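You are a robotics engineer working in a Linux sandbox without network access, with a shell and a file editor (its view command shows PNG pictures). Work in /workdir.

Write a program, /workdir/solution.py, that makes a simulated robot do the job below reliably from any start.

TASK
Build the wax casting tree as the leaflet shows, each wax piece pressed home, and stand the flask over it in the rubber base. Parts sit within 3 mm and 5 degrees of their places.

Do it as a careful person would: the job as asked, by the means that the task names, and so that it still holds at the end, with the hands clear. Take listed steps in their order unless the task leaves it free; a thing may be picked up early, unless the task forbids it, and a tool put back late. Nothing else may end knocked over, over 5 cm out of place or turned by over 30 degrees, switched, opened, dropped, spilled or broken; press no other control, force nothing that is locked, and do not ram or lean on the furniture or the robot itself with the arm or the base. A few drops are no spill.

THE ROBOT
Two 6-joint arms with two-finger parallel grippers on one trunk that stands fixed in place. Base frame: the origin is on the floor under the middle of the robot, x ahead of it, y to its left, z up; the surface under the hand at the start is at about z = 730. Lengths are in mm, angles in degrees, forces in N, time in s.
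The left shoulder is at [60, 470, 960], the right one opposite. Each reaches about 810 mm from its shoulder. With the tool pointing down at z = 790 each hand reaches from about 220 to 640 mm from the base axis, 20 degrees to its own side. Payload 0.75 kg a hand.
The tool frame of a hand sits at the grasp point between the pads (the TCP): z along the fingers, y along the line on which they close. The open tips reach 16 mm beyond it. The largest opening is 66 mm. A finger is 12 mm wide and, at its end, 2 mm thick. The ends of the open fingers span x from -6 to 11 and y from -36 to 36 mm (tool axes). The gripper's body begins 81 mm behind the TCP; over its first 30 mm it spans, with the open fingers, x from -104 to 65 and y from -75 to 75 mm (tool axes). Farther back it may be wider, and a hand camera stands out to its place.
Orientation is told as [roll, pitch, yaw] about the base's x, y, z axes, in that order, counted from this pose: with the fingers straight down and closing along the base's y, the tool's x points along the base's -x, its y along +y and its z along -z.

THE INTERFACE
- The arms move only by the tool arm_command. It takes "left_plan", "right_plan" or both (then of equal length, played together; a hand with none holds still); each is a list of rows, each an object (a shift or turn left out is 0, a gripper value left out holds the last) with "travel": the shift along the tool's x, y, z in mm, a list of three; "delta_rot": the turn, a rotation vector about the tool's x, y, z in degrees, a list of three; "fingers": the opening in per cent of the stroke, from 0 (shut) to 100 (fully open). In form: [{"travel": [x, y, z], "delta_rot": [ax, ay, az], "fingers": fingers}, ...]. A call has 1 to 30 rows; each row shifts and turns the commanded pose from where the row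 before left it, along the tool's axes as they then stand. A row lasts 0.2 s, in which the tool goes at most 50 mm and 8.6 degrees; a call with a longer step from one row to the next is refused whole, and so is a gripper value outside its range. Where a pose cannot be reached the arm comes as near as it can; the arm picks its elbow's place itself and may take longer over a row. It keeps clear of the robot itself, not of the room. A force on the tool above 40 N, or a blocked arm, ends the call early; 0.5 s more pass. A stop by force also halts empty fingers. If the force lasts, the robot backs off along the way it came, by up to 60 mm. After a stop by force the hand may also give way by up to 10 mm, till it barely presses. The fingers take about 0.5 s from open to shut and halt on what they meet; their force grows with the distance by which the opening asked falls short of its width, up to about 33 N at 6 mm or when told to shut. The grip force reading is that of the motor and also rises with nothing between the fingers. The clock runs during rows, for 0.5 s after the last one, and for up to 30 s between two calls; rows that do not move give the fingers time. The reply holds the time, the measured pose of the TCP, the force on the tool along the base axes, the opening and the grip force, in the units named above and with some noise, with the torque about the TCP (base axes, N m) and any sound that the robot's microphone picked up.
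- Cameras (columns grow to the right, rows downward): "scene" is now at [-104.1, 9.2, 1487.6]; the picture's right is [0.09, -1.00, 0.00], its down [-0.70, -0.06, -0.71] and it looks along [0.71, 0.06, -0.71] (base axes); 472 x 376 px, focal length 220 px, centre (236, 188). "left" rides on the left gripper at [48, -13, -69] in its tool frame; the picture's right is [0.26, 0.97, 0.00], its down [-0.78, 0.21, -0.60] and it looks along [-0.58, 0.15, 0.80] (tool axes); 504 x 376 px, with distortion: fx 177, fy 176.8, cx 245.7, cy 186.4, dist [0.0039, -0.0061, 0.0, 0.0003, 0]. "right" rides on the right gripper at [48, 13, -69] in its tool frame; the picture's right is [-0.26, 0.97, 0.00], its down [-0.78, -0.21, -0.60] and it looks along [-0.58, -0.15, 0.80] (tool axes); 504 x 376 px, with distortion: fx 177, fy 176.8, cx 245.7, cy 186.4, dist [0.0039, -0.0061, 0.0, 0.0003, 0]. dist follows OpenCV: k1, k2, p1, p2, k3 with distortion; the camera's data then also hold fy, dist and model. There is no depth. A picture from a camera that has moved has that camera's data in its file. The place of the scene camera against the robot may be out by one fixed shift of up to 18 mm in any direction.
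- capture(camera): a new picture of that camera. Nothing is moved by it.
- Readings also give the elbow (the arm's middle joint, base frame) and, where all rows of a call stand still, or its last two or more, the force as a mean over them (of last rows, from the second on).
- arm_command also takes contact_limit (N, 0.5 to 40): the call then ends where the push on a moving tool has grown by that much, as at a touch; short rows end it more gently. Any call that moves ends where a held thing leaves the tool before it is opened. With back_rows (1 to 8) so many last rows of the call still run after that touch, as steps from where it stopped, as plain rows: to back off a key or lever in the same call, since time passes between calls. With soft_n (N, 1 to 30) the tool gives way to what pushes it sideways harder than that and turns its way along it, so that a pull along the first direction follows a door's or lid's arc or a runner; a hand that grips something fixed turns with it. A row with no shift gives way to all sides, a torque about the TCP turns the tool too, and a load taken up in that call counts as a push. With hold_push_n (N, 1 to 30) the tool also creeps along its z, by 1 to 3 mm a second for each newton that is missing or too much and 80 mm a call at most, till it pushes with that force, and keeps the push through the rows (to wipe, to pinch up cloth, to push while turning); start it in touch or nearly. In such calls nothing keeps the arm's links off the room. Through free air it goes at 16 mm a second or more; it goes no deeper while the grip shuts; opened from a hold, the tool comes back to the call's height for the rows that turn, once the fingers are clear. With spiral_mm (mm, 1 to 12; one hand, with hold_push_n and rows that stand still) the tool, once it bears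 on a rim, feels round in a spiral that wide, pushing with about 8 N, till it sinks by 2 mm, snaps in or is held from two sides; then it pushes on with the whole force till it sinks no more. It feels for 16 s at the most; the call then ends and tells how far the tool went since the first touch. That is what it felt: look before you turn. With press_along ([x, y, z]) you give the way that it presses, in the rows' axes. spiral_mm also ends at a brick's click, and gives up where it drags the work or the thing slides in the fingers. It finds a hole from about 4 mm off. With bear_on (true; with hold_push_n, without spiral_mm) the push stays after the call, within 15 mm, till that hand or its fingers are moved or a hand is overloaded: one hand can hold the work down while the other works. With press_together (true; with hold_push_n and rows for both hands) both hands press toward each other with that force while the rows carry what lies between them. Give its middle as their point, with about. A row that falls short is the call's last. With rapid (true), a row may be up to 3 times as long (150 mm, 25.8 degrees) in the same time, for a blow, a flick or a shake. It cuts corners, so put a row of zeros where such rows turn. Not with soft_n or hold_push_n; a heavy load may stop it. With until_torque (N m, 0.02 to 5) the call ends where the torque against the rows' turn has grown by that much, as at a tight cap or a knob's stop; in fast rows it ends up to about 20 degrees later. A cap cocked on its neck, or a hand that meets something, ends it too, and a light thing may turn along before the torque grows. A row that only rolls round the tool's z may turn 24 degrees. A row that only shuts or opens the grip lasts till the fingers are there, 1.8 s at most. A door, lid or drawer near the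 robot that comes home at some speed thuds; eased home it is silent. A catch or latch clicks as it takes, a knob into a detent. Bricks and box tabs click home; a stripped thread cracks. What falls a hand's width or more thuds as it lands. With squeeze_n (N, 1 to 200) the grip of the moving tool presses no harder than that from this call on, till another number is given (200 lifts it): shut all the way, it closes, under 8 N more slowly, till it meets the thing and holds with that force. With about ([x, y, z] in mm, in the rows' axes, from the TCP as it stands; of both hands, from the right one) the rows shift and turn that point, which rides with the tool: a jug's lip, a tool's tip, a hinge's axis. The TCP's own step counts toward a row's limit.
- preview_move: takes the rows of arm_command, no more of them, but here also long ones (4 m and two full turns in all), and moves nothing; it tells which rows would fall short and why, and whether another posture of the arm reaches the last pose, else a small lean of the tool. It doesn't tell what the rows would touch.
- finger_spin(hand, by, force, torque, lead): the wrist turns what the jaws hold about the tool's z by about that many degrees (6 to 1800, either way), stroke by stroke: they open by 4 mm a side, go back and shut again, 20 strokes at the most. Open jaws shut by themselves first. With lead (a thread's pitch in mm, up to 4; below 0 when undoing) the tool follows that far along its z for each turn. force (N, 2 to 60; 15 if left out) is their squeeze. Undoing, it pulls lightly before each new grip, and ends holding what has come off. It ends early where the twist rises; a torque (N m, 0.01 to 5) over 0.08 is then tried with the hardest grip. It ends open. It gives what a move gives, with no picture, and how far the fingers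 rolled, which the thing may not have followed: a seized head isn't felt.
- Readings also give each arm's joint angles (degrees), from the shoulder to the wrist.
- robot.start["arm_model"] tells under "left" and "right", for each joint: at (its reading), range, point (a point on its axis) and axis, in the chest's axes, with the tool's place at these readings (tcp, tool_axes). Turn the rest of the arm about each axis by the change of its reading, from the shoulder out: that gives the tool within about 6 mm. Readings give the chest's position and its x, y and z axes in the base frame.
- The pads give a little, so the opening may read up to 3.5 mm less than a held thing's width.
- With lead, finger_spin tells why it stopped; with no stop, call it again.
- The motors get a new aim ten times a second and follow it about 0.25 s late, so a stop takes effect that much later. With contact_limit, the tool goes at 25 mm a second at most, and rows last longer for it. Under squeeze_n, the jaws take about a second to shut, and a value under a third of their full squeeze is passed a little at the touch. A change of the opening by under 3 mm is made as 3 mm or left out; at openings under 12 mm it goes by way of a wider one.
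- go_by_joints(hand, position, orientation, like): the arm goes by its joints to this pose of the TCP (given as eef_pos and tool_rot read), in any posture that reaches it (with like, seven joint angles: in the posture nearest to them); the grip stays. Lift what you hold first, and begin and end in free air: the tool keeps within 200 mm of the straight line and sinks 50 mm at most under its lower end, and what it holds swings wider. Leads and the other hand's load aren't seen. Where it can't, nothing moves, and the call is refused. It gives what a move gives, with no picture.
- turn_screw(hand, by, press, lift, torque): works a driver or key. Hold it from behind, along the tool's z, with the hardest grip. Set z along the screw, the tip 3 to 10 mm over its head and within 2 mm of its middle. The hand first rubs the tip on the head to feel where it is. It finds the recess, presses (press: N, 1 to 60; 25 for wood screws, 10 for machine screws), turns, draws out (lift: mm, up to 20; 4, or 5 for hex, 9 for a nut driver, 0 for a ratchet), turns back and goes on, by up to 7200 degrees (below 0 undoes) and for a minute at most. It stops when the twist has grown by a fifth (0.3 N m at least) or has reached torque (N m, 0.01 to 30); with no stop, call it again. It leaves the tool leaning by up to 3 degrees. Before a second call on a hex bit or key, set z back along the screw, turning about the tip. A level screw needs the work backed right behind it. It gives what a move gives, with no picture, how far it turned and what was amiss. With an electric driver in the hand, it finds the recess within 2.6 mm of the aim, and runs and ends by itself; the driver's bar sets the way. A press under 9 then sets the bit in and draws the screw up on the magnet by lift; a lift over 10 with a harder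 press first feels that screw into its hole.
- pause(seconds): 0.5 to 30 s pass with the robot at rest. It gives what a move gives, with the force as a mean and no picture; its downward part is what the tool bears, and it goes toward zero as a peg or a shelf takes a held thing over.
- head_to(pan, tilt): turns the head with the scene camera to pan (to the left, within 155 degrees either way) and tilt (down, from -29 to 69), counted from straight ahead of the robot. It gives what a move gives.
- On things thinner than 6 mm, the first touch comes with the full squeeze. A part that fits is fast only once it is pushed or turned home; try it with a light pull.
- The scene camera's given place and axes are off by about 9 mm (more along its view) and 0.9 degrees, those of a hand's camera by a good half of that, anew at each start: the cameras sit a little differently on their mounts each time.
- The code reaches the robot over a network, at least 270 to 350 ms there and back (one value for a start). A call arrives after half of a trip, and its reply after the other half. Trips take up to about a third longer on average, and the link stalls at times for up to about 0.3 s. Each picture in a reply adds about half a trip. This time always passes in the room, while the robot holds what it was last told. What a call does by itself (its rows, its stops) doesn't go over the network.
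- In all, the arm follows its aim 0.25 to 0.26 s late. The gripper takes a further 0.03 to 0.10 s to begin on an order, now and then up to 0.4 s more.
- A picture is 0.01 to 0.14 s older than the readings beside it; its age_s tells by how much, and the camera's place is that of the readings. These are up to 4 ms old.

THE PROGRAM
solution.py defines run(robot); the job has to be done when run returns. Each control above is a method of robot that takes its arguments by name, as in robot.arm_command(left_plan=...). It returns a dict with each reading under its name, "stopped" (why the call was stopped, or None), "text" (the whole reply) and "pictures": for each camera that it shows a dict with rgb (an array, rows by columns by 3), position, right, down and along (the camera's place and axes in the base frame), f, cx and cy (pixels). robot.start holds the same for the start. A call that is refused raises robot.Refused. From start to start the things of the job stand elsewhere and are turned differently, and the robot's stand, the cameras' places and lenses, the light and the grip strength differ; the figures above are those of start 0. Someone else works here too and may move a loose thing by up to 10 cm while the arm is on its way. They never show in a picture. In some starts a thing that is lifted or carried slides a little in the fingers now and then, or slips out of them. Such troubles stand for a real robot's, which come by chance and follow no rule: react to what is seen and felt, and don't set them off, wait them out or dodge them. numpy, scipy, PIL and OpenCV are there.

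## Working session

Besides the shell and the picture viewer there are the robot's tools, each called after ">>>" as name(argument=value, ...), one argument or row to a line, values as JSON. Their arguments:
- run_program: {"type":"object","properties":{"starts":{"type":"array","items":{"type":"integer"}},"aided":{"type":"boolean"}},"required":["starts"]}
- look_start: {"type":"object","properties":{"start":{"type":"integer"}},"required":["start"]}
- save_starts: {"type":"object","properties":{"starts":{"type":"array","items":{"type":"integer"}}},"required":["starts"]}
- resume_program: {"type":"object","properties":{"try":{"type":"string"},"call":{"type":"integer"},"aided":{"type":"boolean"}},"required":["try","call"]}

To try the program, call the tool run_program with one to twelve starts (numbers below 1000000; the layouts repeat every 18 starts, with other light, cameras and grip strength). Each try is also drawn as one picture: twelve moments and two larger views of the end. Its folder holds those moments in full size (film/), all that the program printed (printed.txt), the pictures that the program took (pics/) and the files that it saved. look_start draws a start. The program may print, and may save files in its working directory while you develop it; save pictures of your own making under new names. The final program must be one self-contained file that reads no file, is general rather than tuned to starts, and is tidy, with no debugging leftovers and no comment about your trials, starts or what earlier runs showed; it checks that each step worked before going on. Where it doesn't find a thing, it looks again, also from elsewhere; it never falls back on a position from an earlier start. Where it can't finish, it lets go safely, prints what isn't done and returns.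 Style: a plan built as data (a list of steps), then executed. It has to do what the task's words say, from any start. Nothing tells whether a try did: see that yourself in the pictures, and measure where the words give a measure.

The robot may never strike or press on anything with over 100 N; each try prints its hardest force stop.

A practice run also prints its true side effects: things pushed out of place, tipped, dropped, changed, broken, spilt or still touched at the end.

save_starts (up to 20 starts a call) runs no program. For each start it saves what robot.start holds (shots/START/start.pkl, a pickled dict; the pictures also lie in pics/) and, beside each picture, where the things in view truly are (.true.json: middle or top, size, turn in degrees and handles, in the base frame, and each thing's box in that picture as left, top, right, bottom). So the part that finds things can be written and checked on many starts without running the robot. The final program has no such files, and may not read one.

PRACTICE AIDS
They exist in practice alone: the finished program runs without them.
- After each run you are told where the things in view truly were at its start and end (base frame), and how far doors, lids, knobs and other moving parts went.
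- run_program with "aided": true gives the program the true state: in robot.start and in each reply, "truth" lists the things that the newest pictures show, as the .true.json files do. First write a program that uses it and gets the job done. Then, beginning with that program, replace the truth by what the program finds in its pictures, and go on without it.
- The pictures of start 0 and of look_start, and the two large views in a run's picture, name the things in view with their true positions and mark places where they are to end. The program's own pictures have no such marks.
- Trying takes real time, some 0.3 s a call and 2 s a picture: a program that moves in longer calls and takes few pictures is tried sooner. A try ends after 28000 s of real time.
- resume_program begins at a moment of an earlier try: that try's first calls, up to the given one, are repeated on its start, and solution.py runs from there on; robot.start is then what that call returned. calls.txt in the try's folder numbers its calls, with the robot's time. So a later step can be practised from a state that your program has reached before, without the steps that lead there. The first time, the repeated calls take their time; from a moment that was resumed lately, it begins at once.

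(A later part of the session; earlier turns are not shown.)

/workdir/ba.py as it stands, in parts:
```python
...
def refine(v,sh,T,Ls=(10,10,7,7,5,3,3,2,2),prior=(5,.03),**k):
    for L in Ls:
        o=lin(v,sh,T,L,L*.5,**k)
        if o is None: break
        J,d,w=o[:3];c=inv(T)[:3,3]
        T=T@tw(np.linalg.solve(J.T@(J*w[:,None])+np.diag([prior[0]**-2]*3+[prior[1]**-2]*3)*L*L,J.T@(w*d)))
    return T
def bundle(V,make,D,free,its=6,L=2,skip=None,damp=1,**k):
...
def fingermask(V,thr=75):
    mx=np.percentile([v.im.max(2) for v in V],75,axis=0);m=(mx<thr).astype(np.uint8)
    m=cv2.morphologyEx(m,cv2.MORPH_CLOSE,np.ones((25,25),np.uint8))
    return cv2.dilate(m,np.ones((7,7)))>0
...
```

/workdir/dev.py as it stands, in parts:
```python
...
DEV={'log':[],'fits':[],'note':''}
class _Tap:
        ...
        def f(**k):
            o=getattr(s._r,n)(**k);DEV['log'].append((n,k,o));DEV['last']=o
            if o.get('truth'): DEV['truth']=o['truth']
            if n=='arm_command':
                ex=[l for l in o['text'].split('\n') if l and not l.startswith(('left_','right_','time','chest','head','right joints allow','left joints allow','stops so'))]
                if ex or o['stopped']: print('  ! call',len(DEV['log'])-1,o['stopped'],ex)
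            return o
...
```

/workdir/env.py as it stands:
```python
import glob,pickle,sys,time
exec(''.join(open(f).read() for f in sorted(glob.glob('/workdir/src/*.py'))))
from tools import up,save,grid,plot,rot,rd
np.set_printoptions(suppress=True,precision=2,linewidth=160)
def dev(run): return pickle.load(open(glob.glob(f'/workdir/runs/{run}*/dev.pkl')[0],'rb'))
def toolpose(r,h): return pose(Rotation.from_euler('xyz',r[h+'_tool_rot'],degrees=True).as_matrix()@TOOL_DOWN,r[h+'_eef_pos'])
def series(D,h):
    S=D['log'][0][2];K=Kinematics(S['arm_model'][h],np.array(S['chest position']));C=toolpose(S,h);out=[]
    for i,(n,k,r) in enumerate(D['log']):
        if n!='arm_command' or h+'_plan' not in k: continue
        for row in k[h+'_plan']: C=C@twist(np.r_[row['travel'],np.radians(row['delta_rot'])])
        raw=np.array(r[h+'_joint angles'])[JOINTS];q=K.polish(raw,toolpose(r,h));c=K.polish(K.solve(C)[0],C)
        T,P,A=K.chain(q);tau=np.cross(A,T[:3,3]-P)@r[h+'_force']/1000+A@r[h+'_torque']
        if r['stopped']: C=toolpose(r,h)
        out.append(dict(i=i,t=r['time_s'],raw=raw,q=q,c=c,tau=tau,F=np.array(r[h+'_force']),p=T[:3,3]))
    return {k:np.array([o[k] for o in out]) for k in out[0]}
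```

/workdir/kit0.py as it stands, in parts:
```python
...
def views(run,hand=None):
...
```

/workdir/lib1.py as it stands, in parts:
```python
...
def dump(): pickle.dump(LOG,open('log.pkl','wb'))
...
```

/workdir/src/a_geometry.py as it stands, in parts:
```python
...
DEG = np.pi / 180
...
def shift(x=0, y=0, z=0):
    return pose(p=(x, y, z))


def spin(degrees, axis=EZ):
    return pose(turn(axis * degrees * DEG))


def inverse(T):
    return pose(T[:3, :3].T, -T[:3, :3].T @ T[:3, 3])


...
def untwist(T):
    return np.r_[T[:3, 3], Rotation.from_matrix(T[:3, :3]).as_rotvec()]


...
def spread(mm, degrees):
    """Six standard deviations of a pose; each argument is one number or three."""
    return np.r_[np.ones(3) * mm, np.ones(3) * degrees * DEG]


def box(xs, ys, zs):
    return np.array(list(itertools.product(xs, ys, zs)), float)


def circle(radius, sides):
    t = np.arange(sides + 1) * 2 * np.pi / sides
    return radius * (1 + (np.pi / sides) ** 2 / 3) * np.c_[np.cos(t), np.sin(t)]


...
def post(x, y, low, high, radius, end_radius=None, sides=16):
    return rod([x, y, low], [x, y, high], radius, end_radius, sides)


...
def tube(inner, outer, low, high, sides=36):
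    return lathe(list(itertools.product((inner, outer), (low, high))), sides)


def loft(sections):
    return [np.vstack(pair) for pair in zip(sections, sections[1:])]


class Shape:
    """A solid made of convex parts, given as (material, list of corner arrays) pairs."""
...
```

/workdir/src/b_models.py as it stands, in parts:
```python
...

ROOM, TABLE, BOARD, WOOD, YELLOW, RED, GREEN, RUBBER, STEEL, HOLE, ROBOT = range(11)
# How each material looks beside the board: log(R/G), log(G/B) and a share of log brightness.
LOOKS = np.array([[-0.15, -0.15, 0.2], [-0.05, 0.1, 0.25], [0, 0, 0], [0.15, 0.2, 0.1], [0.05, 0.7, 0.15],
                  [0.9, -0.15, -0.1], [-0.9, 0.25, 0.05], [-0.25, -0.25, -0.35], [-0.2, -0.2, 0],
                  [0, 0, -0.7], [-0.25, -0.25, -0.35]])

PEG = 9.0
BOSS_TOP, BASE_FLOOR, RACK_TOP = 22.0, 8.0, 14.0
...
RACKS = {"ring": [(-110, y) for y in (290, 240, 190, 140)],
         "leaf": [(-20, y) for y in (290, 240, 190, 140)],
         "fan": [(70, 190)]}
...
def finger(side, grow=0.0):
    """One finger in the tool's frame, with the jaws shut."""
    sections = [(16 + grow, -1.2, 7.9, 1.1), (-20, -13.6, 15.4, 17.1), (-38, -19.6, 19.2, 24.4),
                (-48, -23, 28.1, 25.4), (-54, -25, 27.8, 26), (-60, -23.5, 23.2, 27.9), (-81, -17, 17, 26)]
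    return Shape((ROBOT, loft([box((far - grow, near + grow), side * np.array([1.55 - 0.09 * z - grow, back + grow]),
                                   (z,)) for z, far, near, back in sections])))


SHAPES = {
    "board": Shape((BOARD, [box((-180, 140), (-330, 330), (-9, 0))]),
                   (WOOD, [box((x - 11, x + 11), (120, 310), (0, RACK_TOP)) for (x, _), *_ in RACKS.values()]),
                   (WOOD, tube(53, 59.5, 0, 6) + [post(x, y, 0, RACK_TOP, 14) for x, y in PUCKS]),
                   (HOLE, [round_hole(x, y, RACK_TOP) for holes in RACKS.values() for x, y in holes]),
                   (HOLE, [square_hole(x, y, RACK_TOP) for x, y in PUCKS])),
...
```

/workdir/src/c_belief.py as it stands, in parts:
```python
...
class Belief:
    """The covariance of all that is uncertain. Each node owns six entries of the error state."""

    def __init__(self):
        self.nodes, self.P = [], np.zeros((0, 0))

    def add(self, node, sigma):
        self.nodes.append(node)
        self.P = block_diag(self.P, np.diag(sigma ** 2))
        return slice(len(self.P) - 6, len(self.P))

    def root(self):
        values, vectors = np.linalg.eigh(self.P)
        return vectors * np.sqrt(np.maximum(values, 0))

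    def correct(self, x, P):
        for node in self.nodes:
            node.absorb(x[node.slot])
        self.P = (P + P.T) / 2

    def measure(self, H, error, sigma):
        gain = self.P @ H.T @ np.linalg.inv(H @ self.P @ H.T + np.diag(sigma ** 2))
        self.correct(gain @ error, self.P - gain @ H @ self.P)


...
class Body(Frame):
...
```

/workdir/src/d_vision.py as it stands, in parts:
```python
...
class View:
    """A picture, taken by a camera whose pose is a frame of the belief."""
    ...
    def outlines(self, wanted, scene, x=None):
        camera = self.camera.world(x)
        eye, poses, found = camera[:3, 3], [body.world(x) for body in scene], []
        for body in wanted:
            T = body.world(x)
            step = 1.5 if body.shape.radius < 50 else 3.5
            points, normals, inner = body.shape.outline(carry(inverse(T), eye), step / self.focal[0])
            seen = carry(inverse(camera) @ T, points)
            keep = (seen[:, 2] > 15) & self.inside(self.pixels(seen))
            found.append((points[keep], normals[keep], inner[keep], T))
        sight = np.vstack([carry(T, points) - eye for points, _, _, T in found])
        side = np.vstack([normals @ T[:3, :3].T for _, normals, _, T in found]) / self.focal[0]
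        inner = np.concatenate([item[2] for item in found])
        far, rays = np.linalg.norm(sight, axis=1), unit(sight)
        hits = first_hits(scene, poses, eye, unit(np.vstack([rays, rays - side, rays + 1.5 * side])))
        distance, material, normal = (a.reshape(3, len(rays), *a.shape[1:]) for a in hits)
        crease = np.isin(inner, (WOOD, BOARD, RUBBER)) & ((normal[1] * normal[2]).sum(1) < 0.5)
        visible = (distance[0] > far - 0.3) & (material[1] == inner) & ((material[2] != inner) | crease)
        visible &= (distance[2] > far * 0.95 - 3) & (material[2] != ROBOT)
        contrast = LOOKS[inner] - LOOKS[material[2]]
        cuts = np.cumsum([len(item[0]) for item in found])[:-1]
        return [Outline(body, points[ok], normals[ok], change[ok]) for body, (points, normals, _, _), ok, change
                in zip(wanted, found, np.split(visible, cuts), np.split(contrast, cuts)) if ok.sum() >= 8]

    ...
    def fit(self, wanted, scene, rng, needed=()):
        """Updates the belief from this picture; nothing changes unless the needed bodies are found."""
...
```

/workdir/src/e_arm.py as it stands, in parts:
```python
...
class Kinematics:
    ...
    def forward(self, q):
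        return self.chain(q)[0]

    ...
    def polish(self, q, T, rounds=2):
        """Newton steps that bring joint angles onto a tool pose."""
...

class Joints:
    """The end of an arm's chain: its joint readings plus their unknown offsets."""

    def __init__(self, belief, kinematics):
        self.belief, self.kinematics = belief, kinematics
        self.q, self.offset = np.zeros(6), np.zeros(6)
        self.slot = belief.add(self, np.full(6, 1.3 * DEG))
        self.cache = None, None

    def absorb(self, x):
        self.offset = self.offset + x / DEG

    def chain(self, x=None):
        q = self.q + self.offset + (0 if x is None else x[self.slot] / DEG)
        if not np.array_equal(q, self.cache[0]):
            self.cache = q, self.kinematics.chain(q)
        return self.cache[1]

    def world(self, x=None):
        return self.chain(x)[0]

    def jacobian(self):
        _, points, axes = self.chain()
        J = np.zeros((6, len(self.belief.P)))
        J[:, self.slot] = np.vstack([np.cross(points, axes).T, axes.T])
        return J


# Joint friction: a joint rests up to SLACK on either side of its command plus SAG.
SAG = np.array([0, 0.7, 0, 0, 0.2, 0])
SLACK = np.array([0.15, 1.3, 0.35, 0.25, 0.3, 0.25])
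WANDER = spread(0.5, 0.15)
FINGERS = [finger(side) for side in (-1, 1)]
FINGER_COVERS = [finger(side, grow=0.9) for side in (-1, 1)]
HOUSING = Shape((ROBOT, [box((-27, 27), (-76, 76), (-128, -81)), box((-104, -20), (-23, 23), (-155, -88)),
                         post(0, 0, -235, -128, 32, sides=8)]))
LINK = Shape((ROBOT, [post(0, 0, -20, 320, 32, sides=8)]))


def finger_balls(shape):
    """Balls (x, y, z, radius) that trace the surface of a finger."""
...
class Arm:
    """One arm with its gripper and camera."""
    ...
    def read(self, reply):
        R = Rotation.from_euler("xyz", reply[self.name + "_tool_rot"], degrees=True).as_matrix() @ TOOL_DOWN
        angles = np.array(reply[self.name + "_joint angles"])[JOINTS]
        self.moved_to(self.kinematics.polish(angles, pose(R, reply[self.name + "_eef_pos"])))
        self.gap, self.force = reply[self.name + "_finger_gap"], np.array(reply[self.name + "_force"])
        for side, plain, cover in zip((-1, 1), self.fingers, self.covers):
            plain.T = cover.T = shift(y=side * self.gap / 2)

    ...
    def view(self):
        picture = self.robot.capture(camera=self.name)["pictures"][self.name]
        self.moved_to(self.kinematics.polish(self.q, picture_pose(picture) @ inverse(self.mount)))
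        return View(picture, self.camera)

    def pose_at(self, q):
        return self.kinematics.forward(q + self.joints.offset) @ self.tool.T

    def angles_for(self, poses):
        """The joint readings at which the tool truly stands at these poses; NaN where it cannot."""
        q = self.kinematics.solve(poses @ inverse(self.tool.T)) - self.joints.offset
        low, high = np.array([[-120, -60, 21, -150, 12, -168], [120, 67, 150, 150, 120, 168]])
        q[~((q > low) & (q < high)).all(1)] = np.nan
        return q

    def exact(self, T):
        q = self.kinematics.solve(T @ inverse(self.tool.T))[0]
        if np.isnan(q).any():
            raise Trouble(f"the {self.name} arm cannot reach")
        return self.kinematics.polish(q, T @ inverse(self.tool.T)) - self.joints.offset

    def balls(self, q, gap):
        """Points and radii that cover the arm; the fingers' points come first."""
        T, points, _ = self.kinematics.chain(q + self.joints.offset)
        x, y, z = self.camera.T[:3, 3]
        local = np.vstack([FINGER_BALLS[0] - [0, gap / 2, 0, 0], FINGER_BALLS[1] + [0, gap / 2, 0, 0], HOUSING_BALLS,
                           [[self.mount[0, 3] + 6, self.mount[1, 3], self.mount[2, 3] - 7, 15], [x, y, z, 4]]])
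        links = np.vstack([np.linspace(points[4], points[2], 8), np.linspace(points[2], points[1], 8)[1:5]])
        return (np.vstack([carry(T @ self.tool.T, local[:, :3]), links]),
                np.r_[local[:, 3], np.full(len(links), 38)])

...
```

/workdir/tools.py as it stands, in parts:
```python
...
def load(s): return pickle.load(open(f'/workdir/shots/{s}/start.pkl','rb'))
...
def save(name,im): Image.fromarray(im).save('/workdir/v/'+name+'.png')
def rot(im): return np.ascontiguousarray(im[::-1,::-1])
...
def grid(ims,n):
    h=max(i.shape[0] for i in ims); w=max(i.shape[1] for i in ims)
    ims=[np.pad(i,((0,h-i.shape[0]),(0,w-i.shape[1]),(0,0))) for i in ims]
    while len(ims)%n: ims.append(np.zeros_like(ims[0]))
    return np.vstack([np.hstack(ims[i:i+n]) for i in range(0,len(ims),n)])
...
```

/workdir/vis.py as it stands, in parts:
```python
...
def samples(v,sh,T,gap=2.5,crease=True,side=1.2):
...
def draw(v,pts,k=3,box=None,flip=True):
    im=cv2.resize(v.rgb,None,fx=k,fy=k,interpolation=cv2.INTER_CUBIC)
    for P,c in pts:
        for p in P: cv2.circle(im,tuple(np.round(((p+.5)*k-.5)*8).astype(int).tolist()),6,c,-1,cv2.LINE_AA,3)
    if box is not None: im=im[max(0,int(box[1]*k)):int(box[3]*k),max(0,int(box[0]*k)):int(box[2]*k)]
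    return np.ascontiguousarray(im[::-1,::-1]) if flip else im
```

View /workdir/v/a.png

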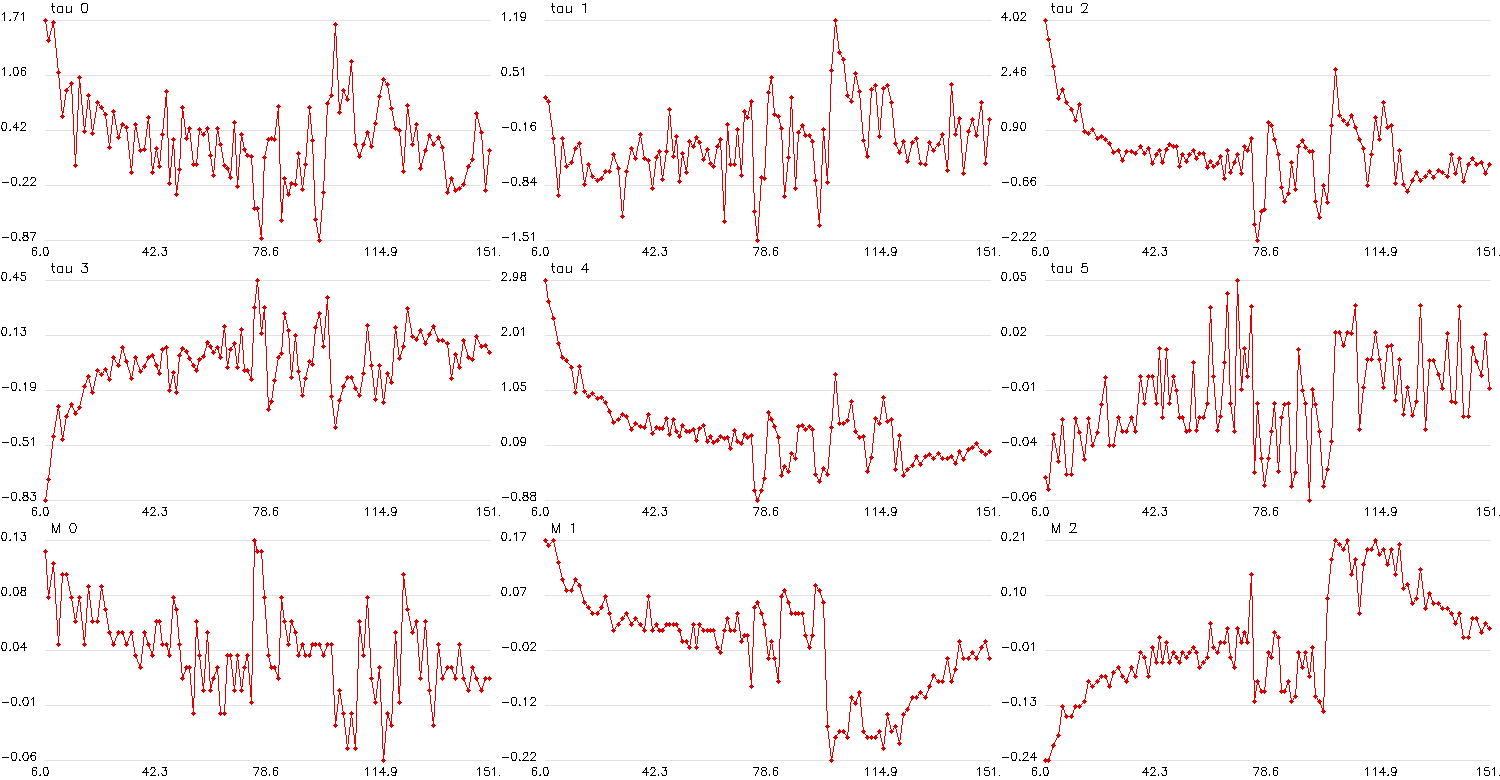

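```bash
cd /workdir && python3 - <<'E'
import re
p='src/b_models.py';s=open(p).read()
s=s.replace("HOLE, ROBOT = range(11)","HOLE, FINGER, ROBOT = range(12)").replace("[0, 0, -0.7], [-0.25, -0.25, -0.35]])","[0, 0, -0.7], [-0.25, -0.25, -0.35], [-0.25, -0.25, -0.35]])")
old=s[s.index("    return Shape((ROBOT, loft([box((far"):s.index("SHAPES = {")]
s=s.replace(old,'''    parts = loft([box((far - grow, near + grow), side * np.array([1.55 - 0.09 * z - grow, back + grow]), (z,))
                  for z, far, near, back in sections])
    return Shape((ROBOT if grow else FINGER, parts[:2]), (ROBOT, parts[2:]))


''')
open(p,'w').write(s)
p='src/d_vision.py';s=open(p).read()
s=s.replace("(material[2] != ROBOT)","(material[2] != ROBOT) & (inner != ROBOT)")
open(p,'w').write(s)
E
cat > src/f_world.py <<'E'
# --------------------------------------------------------------------------------------- world

class World:
    """The robot and what it knows of the things on the table."""

    def __init__(self, robot):
        self.robot, self.belief, self.rng = robot, Belief(), np.random.default_rng(0)
        self.left, self.right = self.arms = [Arm(robot, name, self.belief) for name in ("left", "right")]
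        self.things, self.fixtures = [], [self.body("platform", None, np.eye(4))]

    def body(self, name, parent, T, sigma=None):
        return Body(self.belief, name, SHAPES[name], parent, T, sigma)

    def add(self, name, parent, T, sigma):
        self.things.append(self.body(name, parent, T, sigma))
        return self.things[-1]

    def lay_out(self, T, sigma):
        """Enters the board and all that has a fixed place on it."""
        self.board = self.add("board", None, T, sigma)
        self.base = self.add("base", self.board, np.eye(4), spread((0.6, 0.6, 0.1), (0.1, 0.1, 1)))
        self.fixtures += [self.body(name, self.board, np.eye(4)) for name in ("table", "leaflet")]
        self.pieces = {name: [self.add(name, self.board, shift(x, y, RACK_TOP - PEG), spread(0.2, (0.5, 0.5, 1)))
                              for x, y in holes] for name, holes in RACKS.items()}

    def other(self, arm):
        return self.right if arm is self.left else self.left

    def scene(self, eye=None):
        parts = [part for arm in self.arms for part in arm.covers + [arm.housing] + arm.links * (arm is not eye)]
        return self.things + self.fixtures + parts

    def look(self, arm, needed=()):
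        self.view = arm.view()
        return self.view.fit(self.things, self.scene(arm), self.rng, needed)


E
cat > show.py <<'E'
from env import *
def overlay(f,k=1,box=None,names=None,flip=True,gamma=.8):
    im=(255*(f['rgb']/255)**gamma).astype(np.uint8);im=cv2.resize(im,None,fx=k,fy=k,interpolation=cv2.INTER_CUBIC)
    for n,P,w in f['pts']:
        if names is not None and n not in names: continue
        for p,x in zip(P,w): cv2.circle(im,tuple(np.round(((p+.5)*k-.5)*8).astype(int).tolist()),4 if k<2 else 6,(0,255,255) if x>.4 else (255,0,255),-1,cv2.LINE_AA,3)
    if box is not None:
        im=np.pad(im,((600,600),(600,600),(0,0)));b=(np.array(box)*k+600).astype(int);im=im[b[1]:b[3],b[0]:b[2]]
    im=rot(im) if flip and f['rgb'].shape[1]>480 else np.ascontiguousarray(im)
    cv2.putText(im,'%s %s %s'%(f['call'],f['note'],'' if f['ok'] else 'FAIL'),(4,14),0,.45,(255,255,255))
    return im
def around(f,name,k=3,r=60,**kw):
    P=[p for n,p,w in f['pts'] if n==name];c=max(P,key=len).mean(0) if P else np.array([246,215])
    return overlay(f,k,np.r_[c-r,c+r].round(),**kw)
def summary(f): return '%s %s ok=%d t=%.2f sur=%.0f '%(f['call'],f['note'],f['ok'],f['t'],f['sur'])+' '.join('%s:%.2f/%d'%s for s in f['sup'])
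E
cat > t10.py <<'E'
from show import *
run=None;exec(open('dev.py').read())
Lg=pickle.load(open('runs/008_start%s/log.pkl'%sys.argv[1],'rb'))
class Fake:
    start=Lg[0][2]
    def capture(s,camera): return s.r
rb=Fake();W=World(rb)
W.lay_out(shift(480,-20,739),spread((12,12,1),(.1,.1,1)))
for n,p,y in(('red',(333,-1),-168),('green',(451,-351),-56),('flask',(464,-207),0)):
    W.add(n,W.board,shift(p[0]-470+3,p[1]+30-2,0)@spin(y+4),spread((4,4,.1),(.3,.3,5)))
for a in W.arms:
    View(rb.start['pictures'][a.name],a.camera).fit(a.fingers,a.fingers,W.rng);print(summary(DEV['fits'][-1]),a.camera.T[:3,3])
i=0;VS=[]
for e in Lg:
    if e[0].startswith('move'):
        for a in W.arms: a.read(e[2])
    elif e[0].startswith('pic'):
        rb.r=e[2];a=W.left if 'left' in e[2]['pictures'] else W.right;DEV['note']=str(i);W.look(a);print(summary(DEV['fits'][-1])[:190]);i+=1
        if i>50: break
for a in W.arms: print(a.joints.offset,a.camera.T[:3,3],untwist(inverse(a.mount)@a.camera.T)[3:]/DEG)
for b in W.things: print(b.name,b.position,(untwist(b.world())[3:]/DEG))
pickle.dump(DEV['fits'],open('fits%s.pkl'%sys.argv[1],'wb'))
save('a',grid([overlay(DEV['fits'][i]) for i in (0,2,3,5,9,16,30,31,44)],3))
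E
python3 t10.py 30
```

```text
-1  ok=1 t=0.23 sur=3 finger:0.85/72 finger:0.83/68 [ 48.58 -14.05 -66.2 ]
-1  ok=1 t=0.24 sur=5 finger:0.87/60 finger:0.95/62 [ 51.    18.09 -78.56]
-1 0 ok=1 t=1.14 sur=11 board:0.53/156 base:0.47/19 green:0.64/147 flask:0.03/120
-1 1 ok=1 t=1.94 sur=22 board:0.73/319 base:0.80/15 ring:0.62/80 ring:0.77/67 ring:0.71/72 leaf:0.81/68 leaf:0.87/63 leaf:0.91/59 leaf:0.91/55 fan:0.78/58 red:0.69/152
-1 2 ok=1 t=1.51 sur=30 board:0.81/325 base:0.77/72 ring:0.67/71 ring:0.64/93 leaf:0.87/136 leaf:0.94/119 fan:0.84/81 red:0.82/112 flask:0.57/227
-1 3 ok=1 t=1.32 sur=5 board:0.73/264 base:0.80/88 leaf:0.63/103 red:0.75/227 flask:0.50/293
-1 4 ok=1 t=1.18 sur=22 board:0.81/342 base:0.90/69 ring:0.68/83 ring:0.72/95 ring:0.72/111 ring:0.71/113 leaf:0.78/55 leaf:0.73/63 leaf:0.78/69 leaf:0.79/90 fan:0.58/66
-1 5 ok=1 t=1.18 sur=6 board:0.73/265 base:0.88/98 leaf:0.54/77 fan:0.72/79 green:0.19/11 flask:0.14/72
-1 6 ok=1 t=1.09 sur=12 board:0.62/205 base:0.78/45 leaf:0.83/24 red:0.66/382 green:0.77/66 flask:0.28/170
-1 7 ok=1 t=1.01 sur=8 board:0.69/201 base:0.65/54 red:0.76/371 green:0.98/63 flask:0.66/112
-1 8 ok=1 t=1.17 sur=8 board:0.77/174 base:0.77/111 red:0.84/313 green:0.90/53 flask:0.73/105
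-1 9 ok=1 t=1.50 sur=6 board:0.70/210 base:0.79/63 ring:0.59/160 leaf:0.69/72 fan:0.85/62 red:0.72/434 flask:0.65/167
-1 10 ok=1 t=1.41 sur=7 board:0.73/261 base:0.84/96 ring:0.81/39 ring:0.58/164 leaf:0.64/52 leaf:0.68/58 leaf:0.66/20 red:0.73/391 green:0.95/21 flask:0.20/10
-1 11 ok=1 t=1.12 sur=5 board:0.67/219 base:0.86/43 ring:0.63/119 leaf:0.61/68 red:0.63/394 green:0.80/87 flask:0.51/201
-1 12 ok=1 t=1.11 sur=13 board:0.79/363 base:0.78/67 ring:0.51/140 ring:0.61/93 ring:0.86/55 ring:0.78/70 leaf:0.61/82 leaf:0.84/55 leaf:0.75/42 fan:0.76/38 red:0.86/118 green:0.93/10 flask:
-1 13 ok=1 t=1.09 sur=5 board:0.61/318 base:0.91/34 ring:0.58/189 ring:0.51/138 leaf:0.68/53 leaf:0.79/67 leaf:0.84/58 leaf:0.75/49 fan:0.80/58
-1 14 ok=1 t=0.94 sur=11 board:0.83/266 base:0.64/18 ring:0.71/211 ring:0.72/209 ring:0.55/158 ring:0.62/28 leaf:0.80/86 leaf:0.70/65 leaf:0.71/17
-1 15 ok=1 t=0.98 sur=8 board:0.88/271 base:0.72/23 ring:0.71/218 ring:0.60/216 ring:0.64/189 ring:0.62/52 leaf:0.75/82 leaf:0.90/77 leaf:0.72/73 leaf:0.61/61 fan:0.80/13
-1 16 ok=1 t=0.72 sur=6 board:0.82/216 ring:0.75/190 ring:0.63/234 leaf:0.87/62 leaf:0.83/61 leaf:0.59/84 fan:0.85/54
-1 17 ok=1 t=1.24 sur=11 board:0.78/356 base:0.88/85 ring:0.80/164 ring:0.70/136 ring:0.71/19 leaf:0.86/166 leaf:0.47/85 leaf:0.64/59 leaf:0.76/24 fan:0.69/30 flask:0.81/164
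-1 18 ok=1 t=1.03 sur=8 board:0.73/247 ring:0.43/56 ring:0.46/61 ring:0.67/28 leaf:0.85/105 leaf:0.86/59 fan:0.78/71
-1 19 ok=1 t=0.65 sur=8 board:0.75/226 leaf:0.76/118 leaf:0.84/109 leaf:0.70/84 leaf:0.59/24 fan:0.82/85
-1 20 ok=1 t=0.60 sur=6 board:0.79/211 ring:0.42/50 leaf:0.73/97 leaf:0.76/130 fan:0.70/91
-1 21 ok=1 t=1.37 sur=11 board:0.74/307 base:0.85/46 ring:0.80/78 leaf:0.33/88 leaf:0.65/59 fan:0.79/138 red:0.89/79 flask:0.72/196
-1 22 ok=1 t=0.61 sur=13 board:0.80/226 base:0.52/9 leaf:0.60/98 fan:0.85/112
-1 23 ok=1 t=0.21 sur=2 board:0.80/188 fan:0.77/101
-1 24 ok=1 t=0.21 sur=2 board:0.75/186 fan:0.78/124
-1 25 ok=1 t=0.52 sur=14 board:0.74/245 leaf:0.71/107 leaf:0.56/130 leaf:0.54/75 fan:0.77/114
-1 26 ok=1 t=1.28 sur=2 board:0.74/124 base:0.91/116 red:0.67/21 flask:0.56/356
-1 27 ok=1 t=1.21 sur=6 board:0.73/183 base:0.86/134 flask:0.39/75
-1 28 ok=1 t=0.75 sur=2 board:0.71/347 base:0.85/39 ring:0.78/78 ring:0.71/80 ring:0.77/75 leaf:0.79/56 leaf:0.85/52 leaf:0.88/49 leaf:0.86/51 fan:0.82/52 red:0.71/143 flask:0.34/106
-1 29 ok=1 t=0.63 sur=2 board:0.74/272 base:0.81/64 ring:0.74/40 ring:0.77/47 ring:0.84/50 leaf:0.77/57 leaf:0.69/58 leaf:0.72/54 fan:0.73/53 red:0.86/87 flask:0.56/163
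-1 30 ok=1 t=0.89 sur=41 board:0.46/180 base:0.64/14 ring:0.74/20 ring:0.59/38 red:0.80/104 green:0.54/162 flask:0.16/145
-1 31 ok=1 t=0.95 sur=46 board:0.67/226 base:0.83/56 ring:0.83/26 leaf:0.38/35 leaf:0.30/39 leaf:0.48/40 leaf:0.67/43 fan:0.59/31 red:0.71/155 flask:0.11/187
-1 32 ok=1 t=0.70 sur=19 board:0.67/260 base:0.86/60 ring:0.71/35 ring:0.75/33 ring:0.75/43 ring:0.63/49 leaf:0.57/40 leaf:0.46/44 leaf:0.53/44 leaf:0.64/49 fan:0.52/39 red:0.56/181 flask:0.
-1 33 ok=1 t=0.55 sur=6 board:0.68/266 base:0.89/78 ring:0.85/46 ring:0.73/40 ring:0.56/55 ring:0.49/59 leaf:0.72/44 leaf:0.55/46 leaf:0.63/48 leaf:0.66/51 fan:0.62/46 flask:0.12/61
-1 34 ok=1 t=1.00 sur=5 board:0.58/251 base:0.88/60 leaf:0.67/34 leaf:0.48/31 leaf:0.62/37 leaf:0.70/41 fan:0.59/35 red:0.63/81 green:0.67/32 flask:0.13/230
-1 35 ok=1 t=0.62 sur=13 board:0.72/210 base:0.93/56 ring:0.66/47 ring:0.96/37 ring:0.78/41 ring:0.67/52 leaf:0.47/28 leaf:0.75/38 leaf:0.56/37 leaf:0.68/12 red:0.53/325
-1 36 ok=1 t=0.82 sur=12 board:0.76/221 base:0.68/71 ring:0.43/44 ring:0.42/19 ring:0.80/27 ring:0.78/50 leaf:0.31/29 leaf:0.37/32 leaf:0.57/39 leaf:0.70/22 red:0.75/293
-1 37 ok=1 t=0.60 sur=11 board:0.72/255 base:0.84/51 leaf:0.75/24 leaf:0.77/40 leaf:0.80/54 fan:0.83/49 red:0.69/369 flask:0.06/29
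-1 38 ok=1 t=0.98 sur=4 board:0.58/248 base:0.87/59 leaf:0.62/34 leaf:0.60/32 leaf:0.50/39 leaf:0.55/42 fan:0.57/34 red:0.69/82 green:0.76/38 flask:0.10/229
-1 39 ok=1 t=0.81 sur=5 board:0.47/172 base:0.66/59 green:0.60/154 flask:0.02/85
-1 40 ok=1 t=0.85 sur=29 board:0.49/50 green:0.70/316 flask:0.03/131
-1 41 ok=1 t=0.82 sur=10 board:0.58/42 green:0.72/317 flask:0.01/86
-1 42 ok=1 t=0.53 sur=23 board:0.75/54 green:0.82/261 flask:0.00/46
-1 43 ok=1 t=0.83 sur=8 board:0.49/43 green:0.80/292 flask:0.02/100
-1 44 ok=1 t=1.41 sur=21 board:0.37/164 green:0.71/348 flask:0.08/77
-1 45 ok=1 t=1.06 sur=9 board:0.41/166 base:0.73/15 ring:0.84/19 ring:0.61/35 red:0.82/101 green:0.56/179 flask:0.07/162
-1 46 ok=1 t=1.13 sur=28 board:0.44/218 base:0.85/23 ring:0.93/38 ring:0.75/36 ring:0.73/37 ring:0.65/44 leaf:0.59/13 leaf:0.67/23 leaf:0.24/38 leaf:0.41/45 fan:0.58/36 green:0.65/37 flask:0
-1 47 ok=1 t=1.31 sur=16 board:0.66/155 base:0.81/25 ring:0.89/18 ring:0.71/31 ring:0.68/34 red:0.78/120 flask:0.26/313
-1 48 ok=1 t=1.03 sur=5 board:0.71/163 base:0.77/79 leaf:0.67/29 leaf:0.49/47 fan:0.46/33 green:0.74/199 flask:0.21/276
-1 49 ok=1 t=1.21 sur=23 board:0.76/151 ring:0.84/31 ring:0.91/28 ring:0.76/32 ring:0.48/39 leaf:0.33/17 leaf:0.40/22 leaf:0.74/24 fan:0.36/29 red:0.70/62 flask:0.39/222
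-1 50 ok=1 t=1.06 sur=5 board:0.54/272 base:0.87/66 leaf:0.78/8 leaf:0.52/46 leaf:0.49/45 leaf:0.68/51 fan:0.61/39 red:0.63/72 green:0.74/69 flask:0.27/226
[ 0.81 -0.13 -0.4  -1.42  1.49  2.18] [ 48.23 -14.12 -65.51] [-0.42 -0.39 -0.29]
[-0.83 -1.12  1.07  2.77  0.47 -0.98] [ 51.07  18.84 -78.88] [-0.18 -0.15  0.54]
board [465.26 -31.74 743.16] [-0.08 -0.3  -0.19]
base [465.01 -31.69 743.18] [-0.09 -0.23  0.19]
ring [356.03 258.69 746.88] [-0.14  0.18 -0.11]
ring [356.23 208.74 747.  ] [-0.14 -0.64 -0.43]
ring [355.99 158.73 746.88] [ 0.05 -0.5  -0.47]
ring [355.66 108.62 747.12] [-0.04 -0.42  0.19]
leaf [446.3  258.52 747.89] [-0.02 -0.16  2.53]
leaf [446.15 208.47 748.1 ] [-0.22 -0.71  0.93]
leaf [446.07 158.48 748.19] [-0.37 -1.21  3.05]
leaf [445.74 108.35 748.22] [-0.28 -0.68  0.21]
fan [535.88 158.31 749.44] [0.08 0.27 1.48]
red [328.22  -2.43 742.54] [   0.25   -0.36 -168.03]
green [ 444.21 -350.03  743.69] [  0.11  -0.18 -56.8 ]
flask [ 458.22 -208.05  743.5 ] [-0.27 -0.4  16.52]
```

View /workdir/v/a.png

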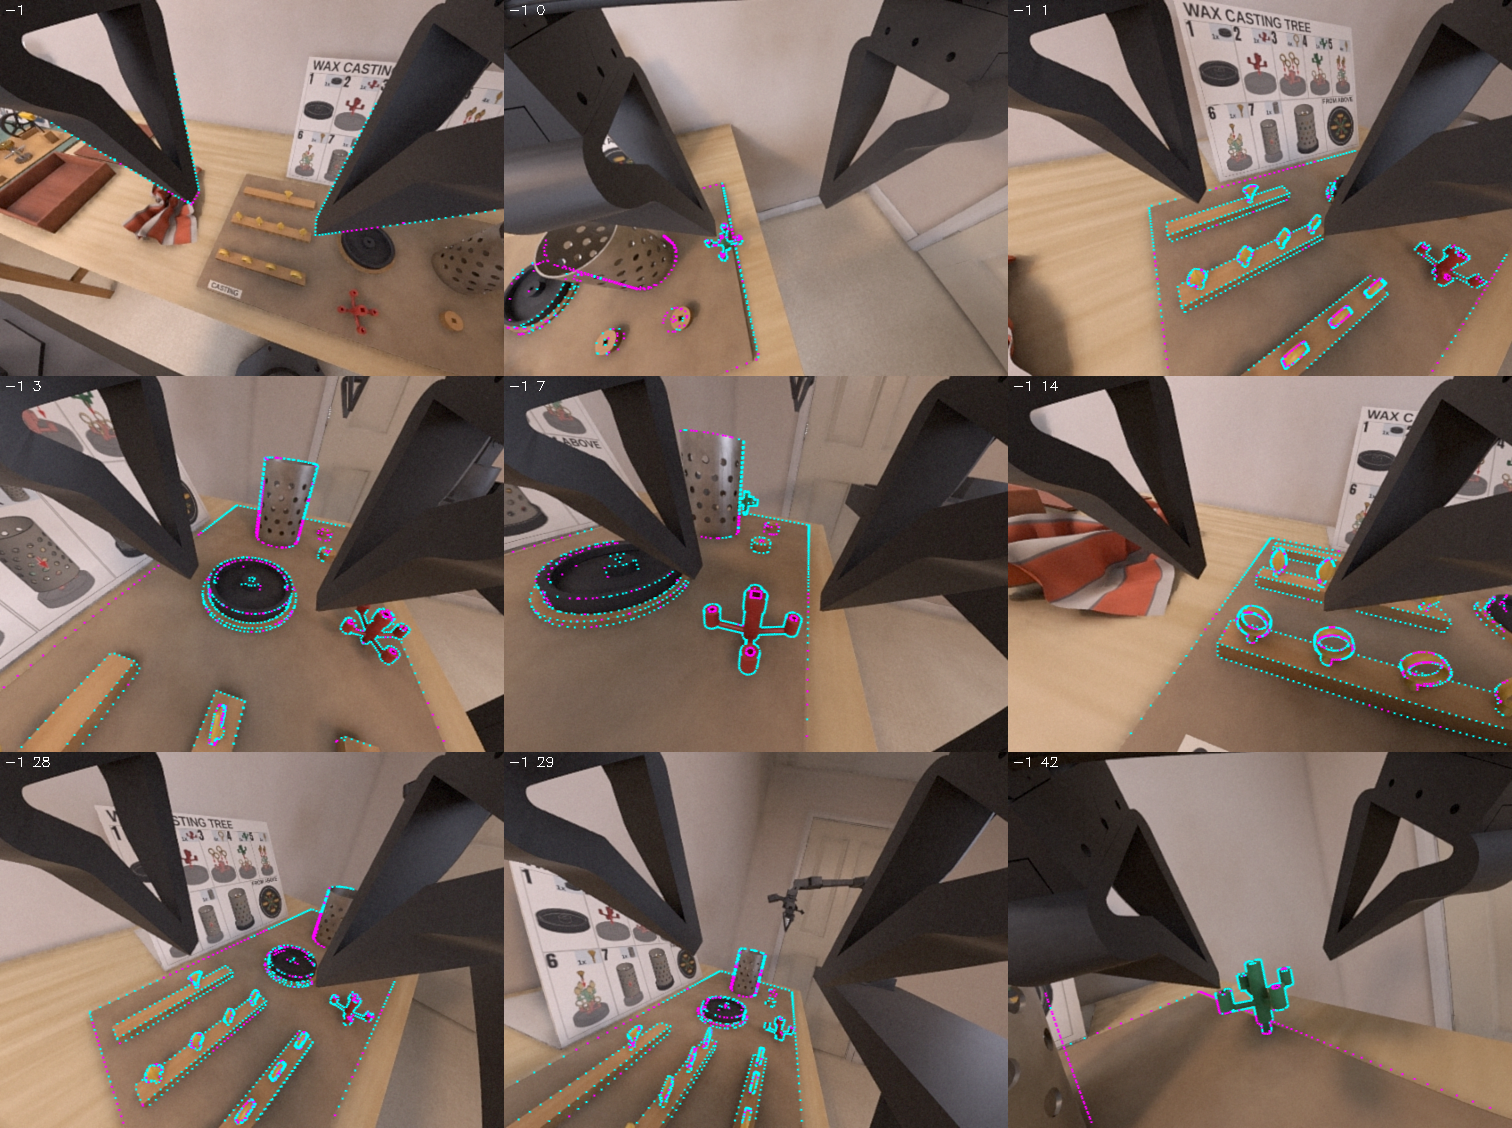

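```bash
cd /workdir && python3 - <<'E'
p='src/c_belief.py';s=open(p).read()
s=s.replace("slice(len(self.P) - 6, len(self.P))","slice(len(self.P) - len(sigma), len(self.P))").replace("Each node owns six entries","Each node owns some entries")
open(p,'w').write(s)
p='src/e_arm.py';s=open(p).read()
old=s[s.index("class Joints:"):s.index("# Joint friction")]
s=s.replace(old,'''class Joints:
    """The end of an arm's chain: the joint readings, their offsets and their flex under gravity."""

    def __init__(self, belief, kinematics):
        self.belief, self.kinematics = belief, kinematics
        self.q, self.errors = np.zeros(6), np.zeros(10)
        self.slot = belief.add(self, np.r_[np.full(6, 1.3), np.full(4, 0.5)] * DEG)
        self.cache = None, None

    def absorb(self, x):
        self.errors = self.errors + x / DEG

    def effects(self, q):
        """The change of each joint angle for each error."""
        upper, fore = np.sin(q[1] * DEG), np.sin((q[1] + q[2]) * DEG)
        ahead, (roll, bend) = np.cos((q[1] + q[2]) * DEG), q[3:5] * DEG
        hand = fore * np.cos(bend) + ahead * np.sin(bend) * np.cos(roll)
        loads = [(0.6 * upper + 0.4 * fore + 0.1 * hand), 0.8 * fore + 0.2 * hand,
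                 -fore * np.sin(bend) * np.sin(roll), fore * np.cos(bend) * np.cos(roll) + ahead * np.sin(bend)]
        return np.c_[np.eye(6), np.eye(6)[:, 1:5] * loads]

    def offset(self, q):
        return self.effects(q) @ self.errors

    def chain(self, x=None):
        q = self.q + self.effects(self.q) @ (self.errors if x is None else self.errors + x[self.slot] / DEG)
        if not np.array_equal(q, self.cache[0]):
            self.cache = q, self.kinematics.chain(q)
        return self.cache[1]

    def world(self, x=None):
        return self.chain(x)[0]

    def jacobian(self):
        _, points, axes = self.chain()
        J = np.zeros((6, len(self.belief.P)))
        J[:, self.slot] = np.vstack([np.cross(points, axes).T, axes.T]) @ self.effects(self.q)
        return J


''')
s=s.replace("forward(q + self.joints.offset)","forward(q + self.joints.offset(q))").replace("chain(q + self.joints.offset)","chain(q + self.joints.offset(q))")
s=s.replace("self.tool.T)) - self.joints.offset\n        low","self.tool.T)) - self.joints.offset(self.q)\n        low")
s=s.replace("        return self.kinematics.polish(q, T @ inverse(self.tool.T)) - self.joints.offset\n","        q = self.kinematics.polish(q, T @ inverse(self.tool.T))\n        return q - self.joints.offset(q - self.joints.offset(q))\n")
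open(p,'w').write(s)
p='src/d_vision.py';s=open(p).read()
s=s.replace("        contrast = LOOKS[inner] - LOOKS[material[2]]\n","        contrast = LOOKS[inner] - LOOKS[material[2]]\n")
open(p,'w').write(s)
s=open('t10.py').read().replace("a.joints.offset","a.joints.errors").replace("print(summary(DEV['fits'][-1])[:190]);","print('%d:%.0f'%(i,DEV['fits'][-1]['sur']),end=' ');").replace(",('flask',(464,-207),0))",")").replace("for b in W.things:","for b in W.things[:3]+W.things[-2:]:")
open('t10.py','w').write(s)
E
export OMP_NUM_THREADS=1 OPENBLAS_NUM_THREADS=1; time python3 t10.py 30; python3 t10.py 12
```

```text
-1  ok=1 t=0.08 sur=3 finger:0.85/72 finger:0.83/68 [ 48.57 -14.06 -66.2 ]
-1  ok=1 t=0.10 sur=5 finger:0.87/60 finger:0.95/62 [ 51.    18.09 -78.56]
0:12 1:24 2:29 3:4 4:22 5:4 6:8 7:6 8:6 9:5 10:7 11:5 12:15 13:4 14:11 15:7 16:5 17:13 18:7 19:8 20:5 21:10 22:11 23:2 24:2 25:37 26:3 27:5 28:2 29:2 30:36 31:26 32:19 33:20 34:6 35:13 36:10 37:11 38:5 39:5 40:24 41:9 42:27 43:2 44:19 45:8 46:8 47:4 48:4 49:8 50:8 [ 0.88  0.21 -0.62 -1.41  1.48  2.19 -0.3   0.12 -0.12 -0.17] [ 48.23 -14.05 -65.63] [-0.37 -0.42 -0.28]
[-0.84 -1.18  0.92  2.85  0.41 -0.89 -0.09  0.52  0.6  -0.06] [ 51.15  18.8  -78.75] [-0.29 -0.17  0.48]
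board [464.95 -32.78 742.84] [-0.11 -0.27 -0.3 ]
base [464.67 -32.77 742.88] [-0.11 -0.19 -0.76]
ring [356.28 257.83 746.47] [-0.31  0.16 -0.03]
red [327.96  -3.28 742.29] [   0.19   -0.39 -168.13]
green [ 443.48 -350.61  743.48] [  0.16  -0.19 -56.89]
-1  ok=1 t=0.10 sur=12 finger:0.93/61 finger:0.91/61 [ 54.83  -8.66 -81.73]
-1  ok=1 t=0.10 sur=5 finger:0.80/70 finger:0.96/74 [ 47.01  13.16 -66.92]
0:5 1:15 2:17 3:10 4:15 5:6 6:5 7:4 8:9 9:10 10:9 11:3 12:10 13:4 14:12 15:7 16:9 17:10 18:5 19:5 20:7 21:22 22:5 23:2 24:14 25:10 26:4 27:4 28:2 29:2 30:16 31:4 32:2 33:3 34:1 35:5 36:4 37:3 38:1 39:1 40:5 41:2 42:5 43:2 44:6 45:1 46:3 47:1 48:1 49:2 50:1 [ 0.5   0.2  -0.62 -1.38  1.49  1.94 -0.31  0.24  0.08 -0.06] [ 54.67  -8.62 -81.64] [-0.43  0.15  0.43]
[-0.87 -0.36  0.3   2.7   0.77 -0.93 -0.15 -0.1   0.05 -0.12] [ 46.81  13.43 -66.55] [-0.78  0.27  0.56]
board [467.22 -29.76 741.86] [-0.01 -0.29 -0.06]
base [466.98 -29.72 741.83] [-0.02 -0.25 -0.54]
ring [357.51 260.34 745.95] [-0.26 -0.64 -1.16]
red [330.08  -0.93 741.22] [   0.21   -0.07 -167.99]
green [ 448.09 -350.53  741.99] [  0.03  -0.38 -56.57]
real	0m18.209s
user	0m18.181s
sys	0m0.287s
```

```bash
cd /workdir && cat > t11.py <<'E'
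import os;os.environ['OMP_NUM_THREADS']='1';os.environ['OPENBLAS_NUM_THREADS']='1'
from tools import *; from kit0 import *; from ba import *
import pickle
V=[]
for s in(30,12):
    W=views('008_start%d'%s)[:51];F=pickle.load(open('fits%d.pkl'%s,'rb'))[2:]
    for v,f in zip(W,F):
        v.f_=f;v.block=fingermask([w for w in W if w.cam==v.cam][::2]) if not any(hasattr(w,'bl') and w.cam==v.cam for w in W) else [w for w in W if hasattr(w,'bl') and w.cam==v.cam][0].block;v.bl=1;V.append(v)
def kit2(d):
    P=[(box([(d['x0']+d['x1'])/2,(d['y0']+d['y1'])/2,-d['bt']/2],[d['x1']-d['x0'],d['y1']-d['y0'],d['bt']]),'board')]
    for x in(-110,-20,70): P.append((box([x,(d['ry0']+d['ry1'])/2,d['rz']/2],[d['rw'],d['ry1']-d['ry0'],d['rz']]),'wood'))
    P+=[(V,'wood') for V in tube(d['dri'],d['dro'],0,d['dz'],48)]
    P+=[(V,'rubber') for V in tube(d['bri'],d['bro'],0,d['bz'],48)]
    P+=[(post(0,0,0,d['floor'],d['bri']+1),'rubber'),(post(0,0,0,d['bossz'],d['bossr']),'rubber'),(box([0,0,d['bossz']],[d['hw'],d['hw'],.1]),'hole')]
    for y in(d['py1'],d['py2']): P.append((post(d['px'],y,0,d['pz'],d['pr']),'wood'))
    return P
if __name__=='__main__':
  D=dict(x0=-180,x1=140,y0=-330,y1=330,bt=9,rw=22,ry0=120,ry1=310,rz=14,dri=53,dro=59.5,dz=6,bri=45.5,bro=52,bz=20,floor=8,bossz=22,bossr=12,hw=6.2,px=-105,py1=-135,py2=-225,pr=14,pz=14)
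  for v in V: v.M=inv(v.f_['cam'])@v.f_['poses'][0][1]
  W=V[::2]
  for L in(2.5,1.5): sh=bundle(W,kit2,D,list(D),its=4,L=L,gap=3)
  ims=[]
  for i in(26,27,51+26,51+27,8,36):
    v=V[i];v.M=refine(v,sh,v.M,Ls=(2,2,1.5));P=v.px(app(v.M,samples(v,sh,v.M,3)[0]));c=v.px(app(v.M,np.array([[0,0,15.]])))[0];v.rgb=(255*(v.rgb/255)**.5).astype(np.uint8)
    ims.append(draw(v,[(P,(0,255,255))],3,np.r_[c-[85,65],c+[85,65]]))
  save('a',grid(ims,3))
E
python3 t11.py
```

```text
rms 0.302 {'x0': -179.42, 'x1': 138.92, 'y0': -330.8, 'y1': 329.31, 'bt': 8.32, 'rw': 22.17, 'ry0': 119.9, 'ry1': 309.76, 'rz': 14.11, 'dri': 52.62, 'dro': 59.82, 'dz': 6.14, 'bri': 45.14, 'bro': 52.14, 'bz': 20.11, 'floor': 8.0, 'bossz': 22.21, 'bossr': 12.0, 'hw': 6.05, 'px': -104.91, 'py1': -134.77, 'py2': -225.78, 'pr': 13.87, 'pz': 14.42}
rms 0.206 {'x0': -179.32, 'x1': 138.85, 'y0': -330.97, 'y1': 328.98, 'bt': 8.89, 'rw': 22.18, 'ry0': 119.88, 'ry1': 309.68, 'rz': 14.06, 'dri': 52.61, 'dro': 59.85, 'dz': 6.09, 'bri': 44.85, 'bro': 52.08, 'bz': 20.02, 'floor': 8.0, 'bossz': 22.17, 'bossr': 12.04, 'hw': 6.1, 'px': -104.9, 'py1': -134.78, 'py2': -225.79, 'pr': 13.94, 'pz': 14.34}
```

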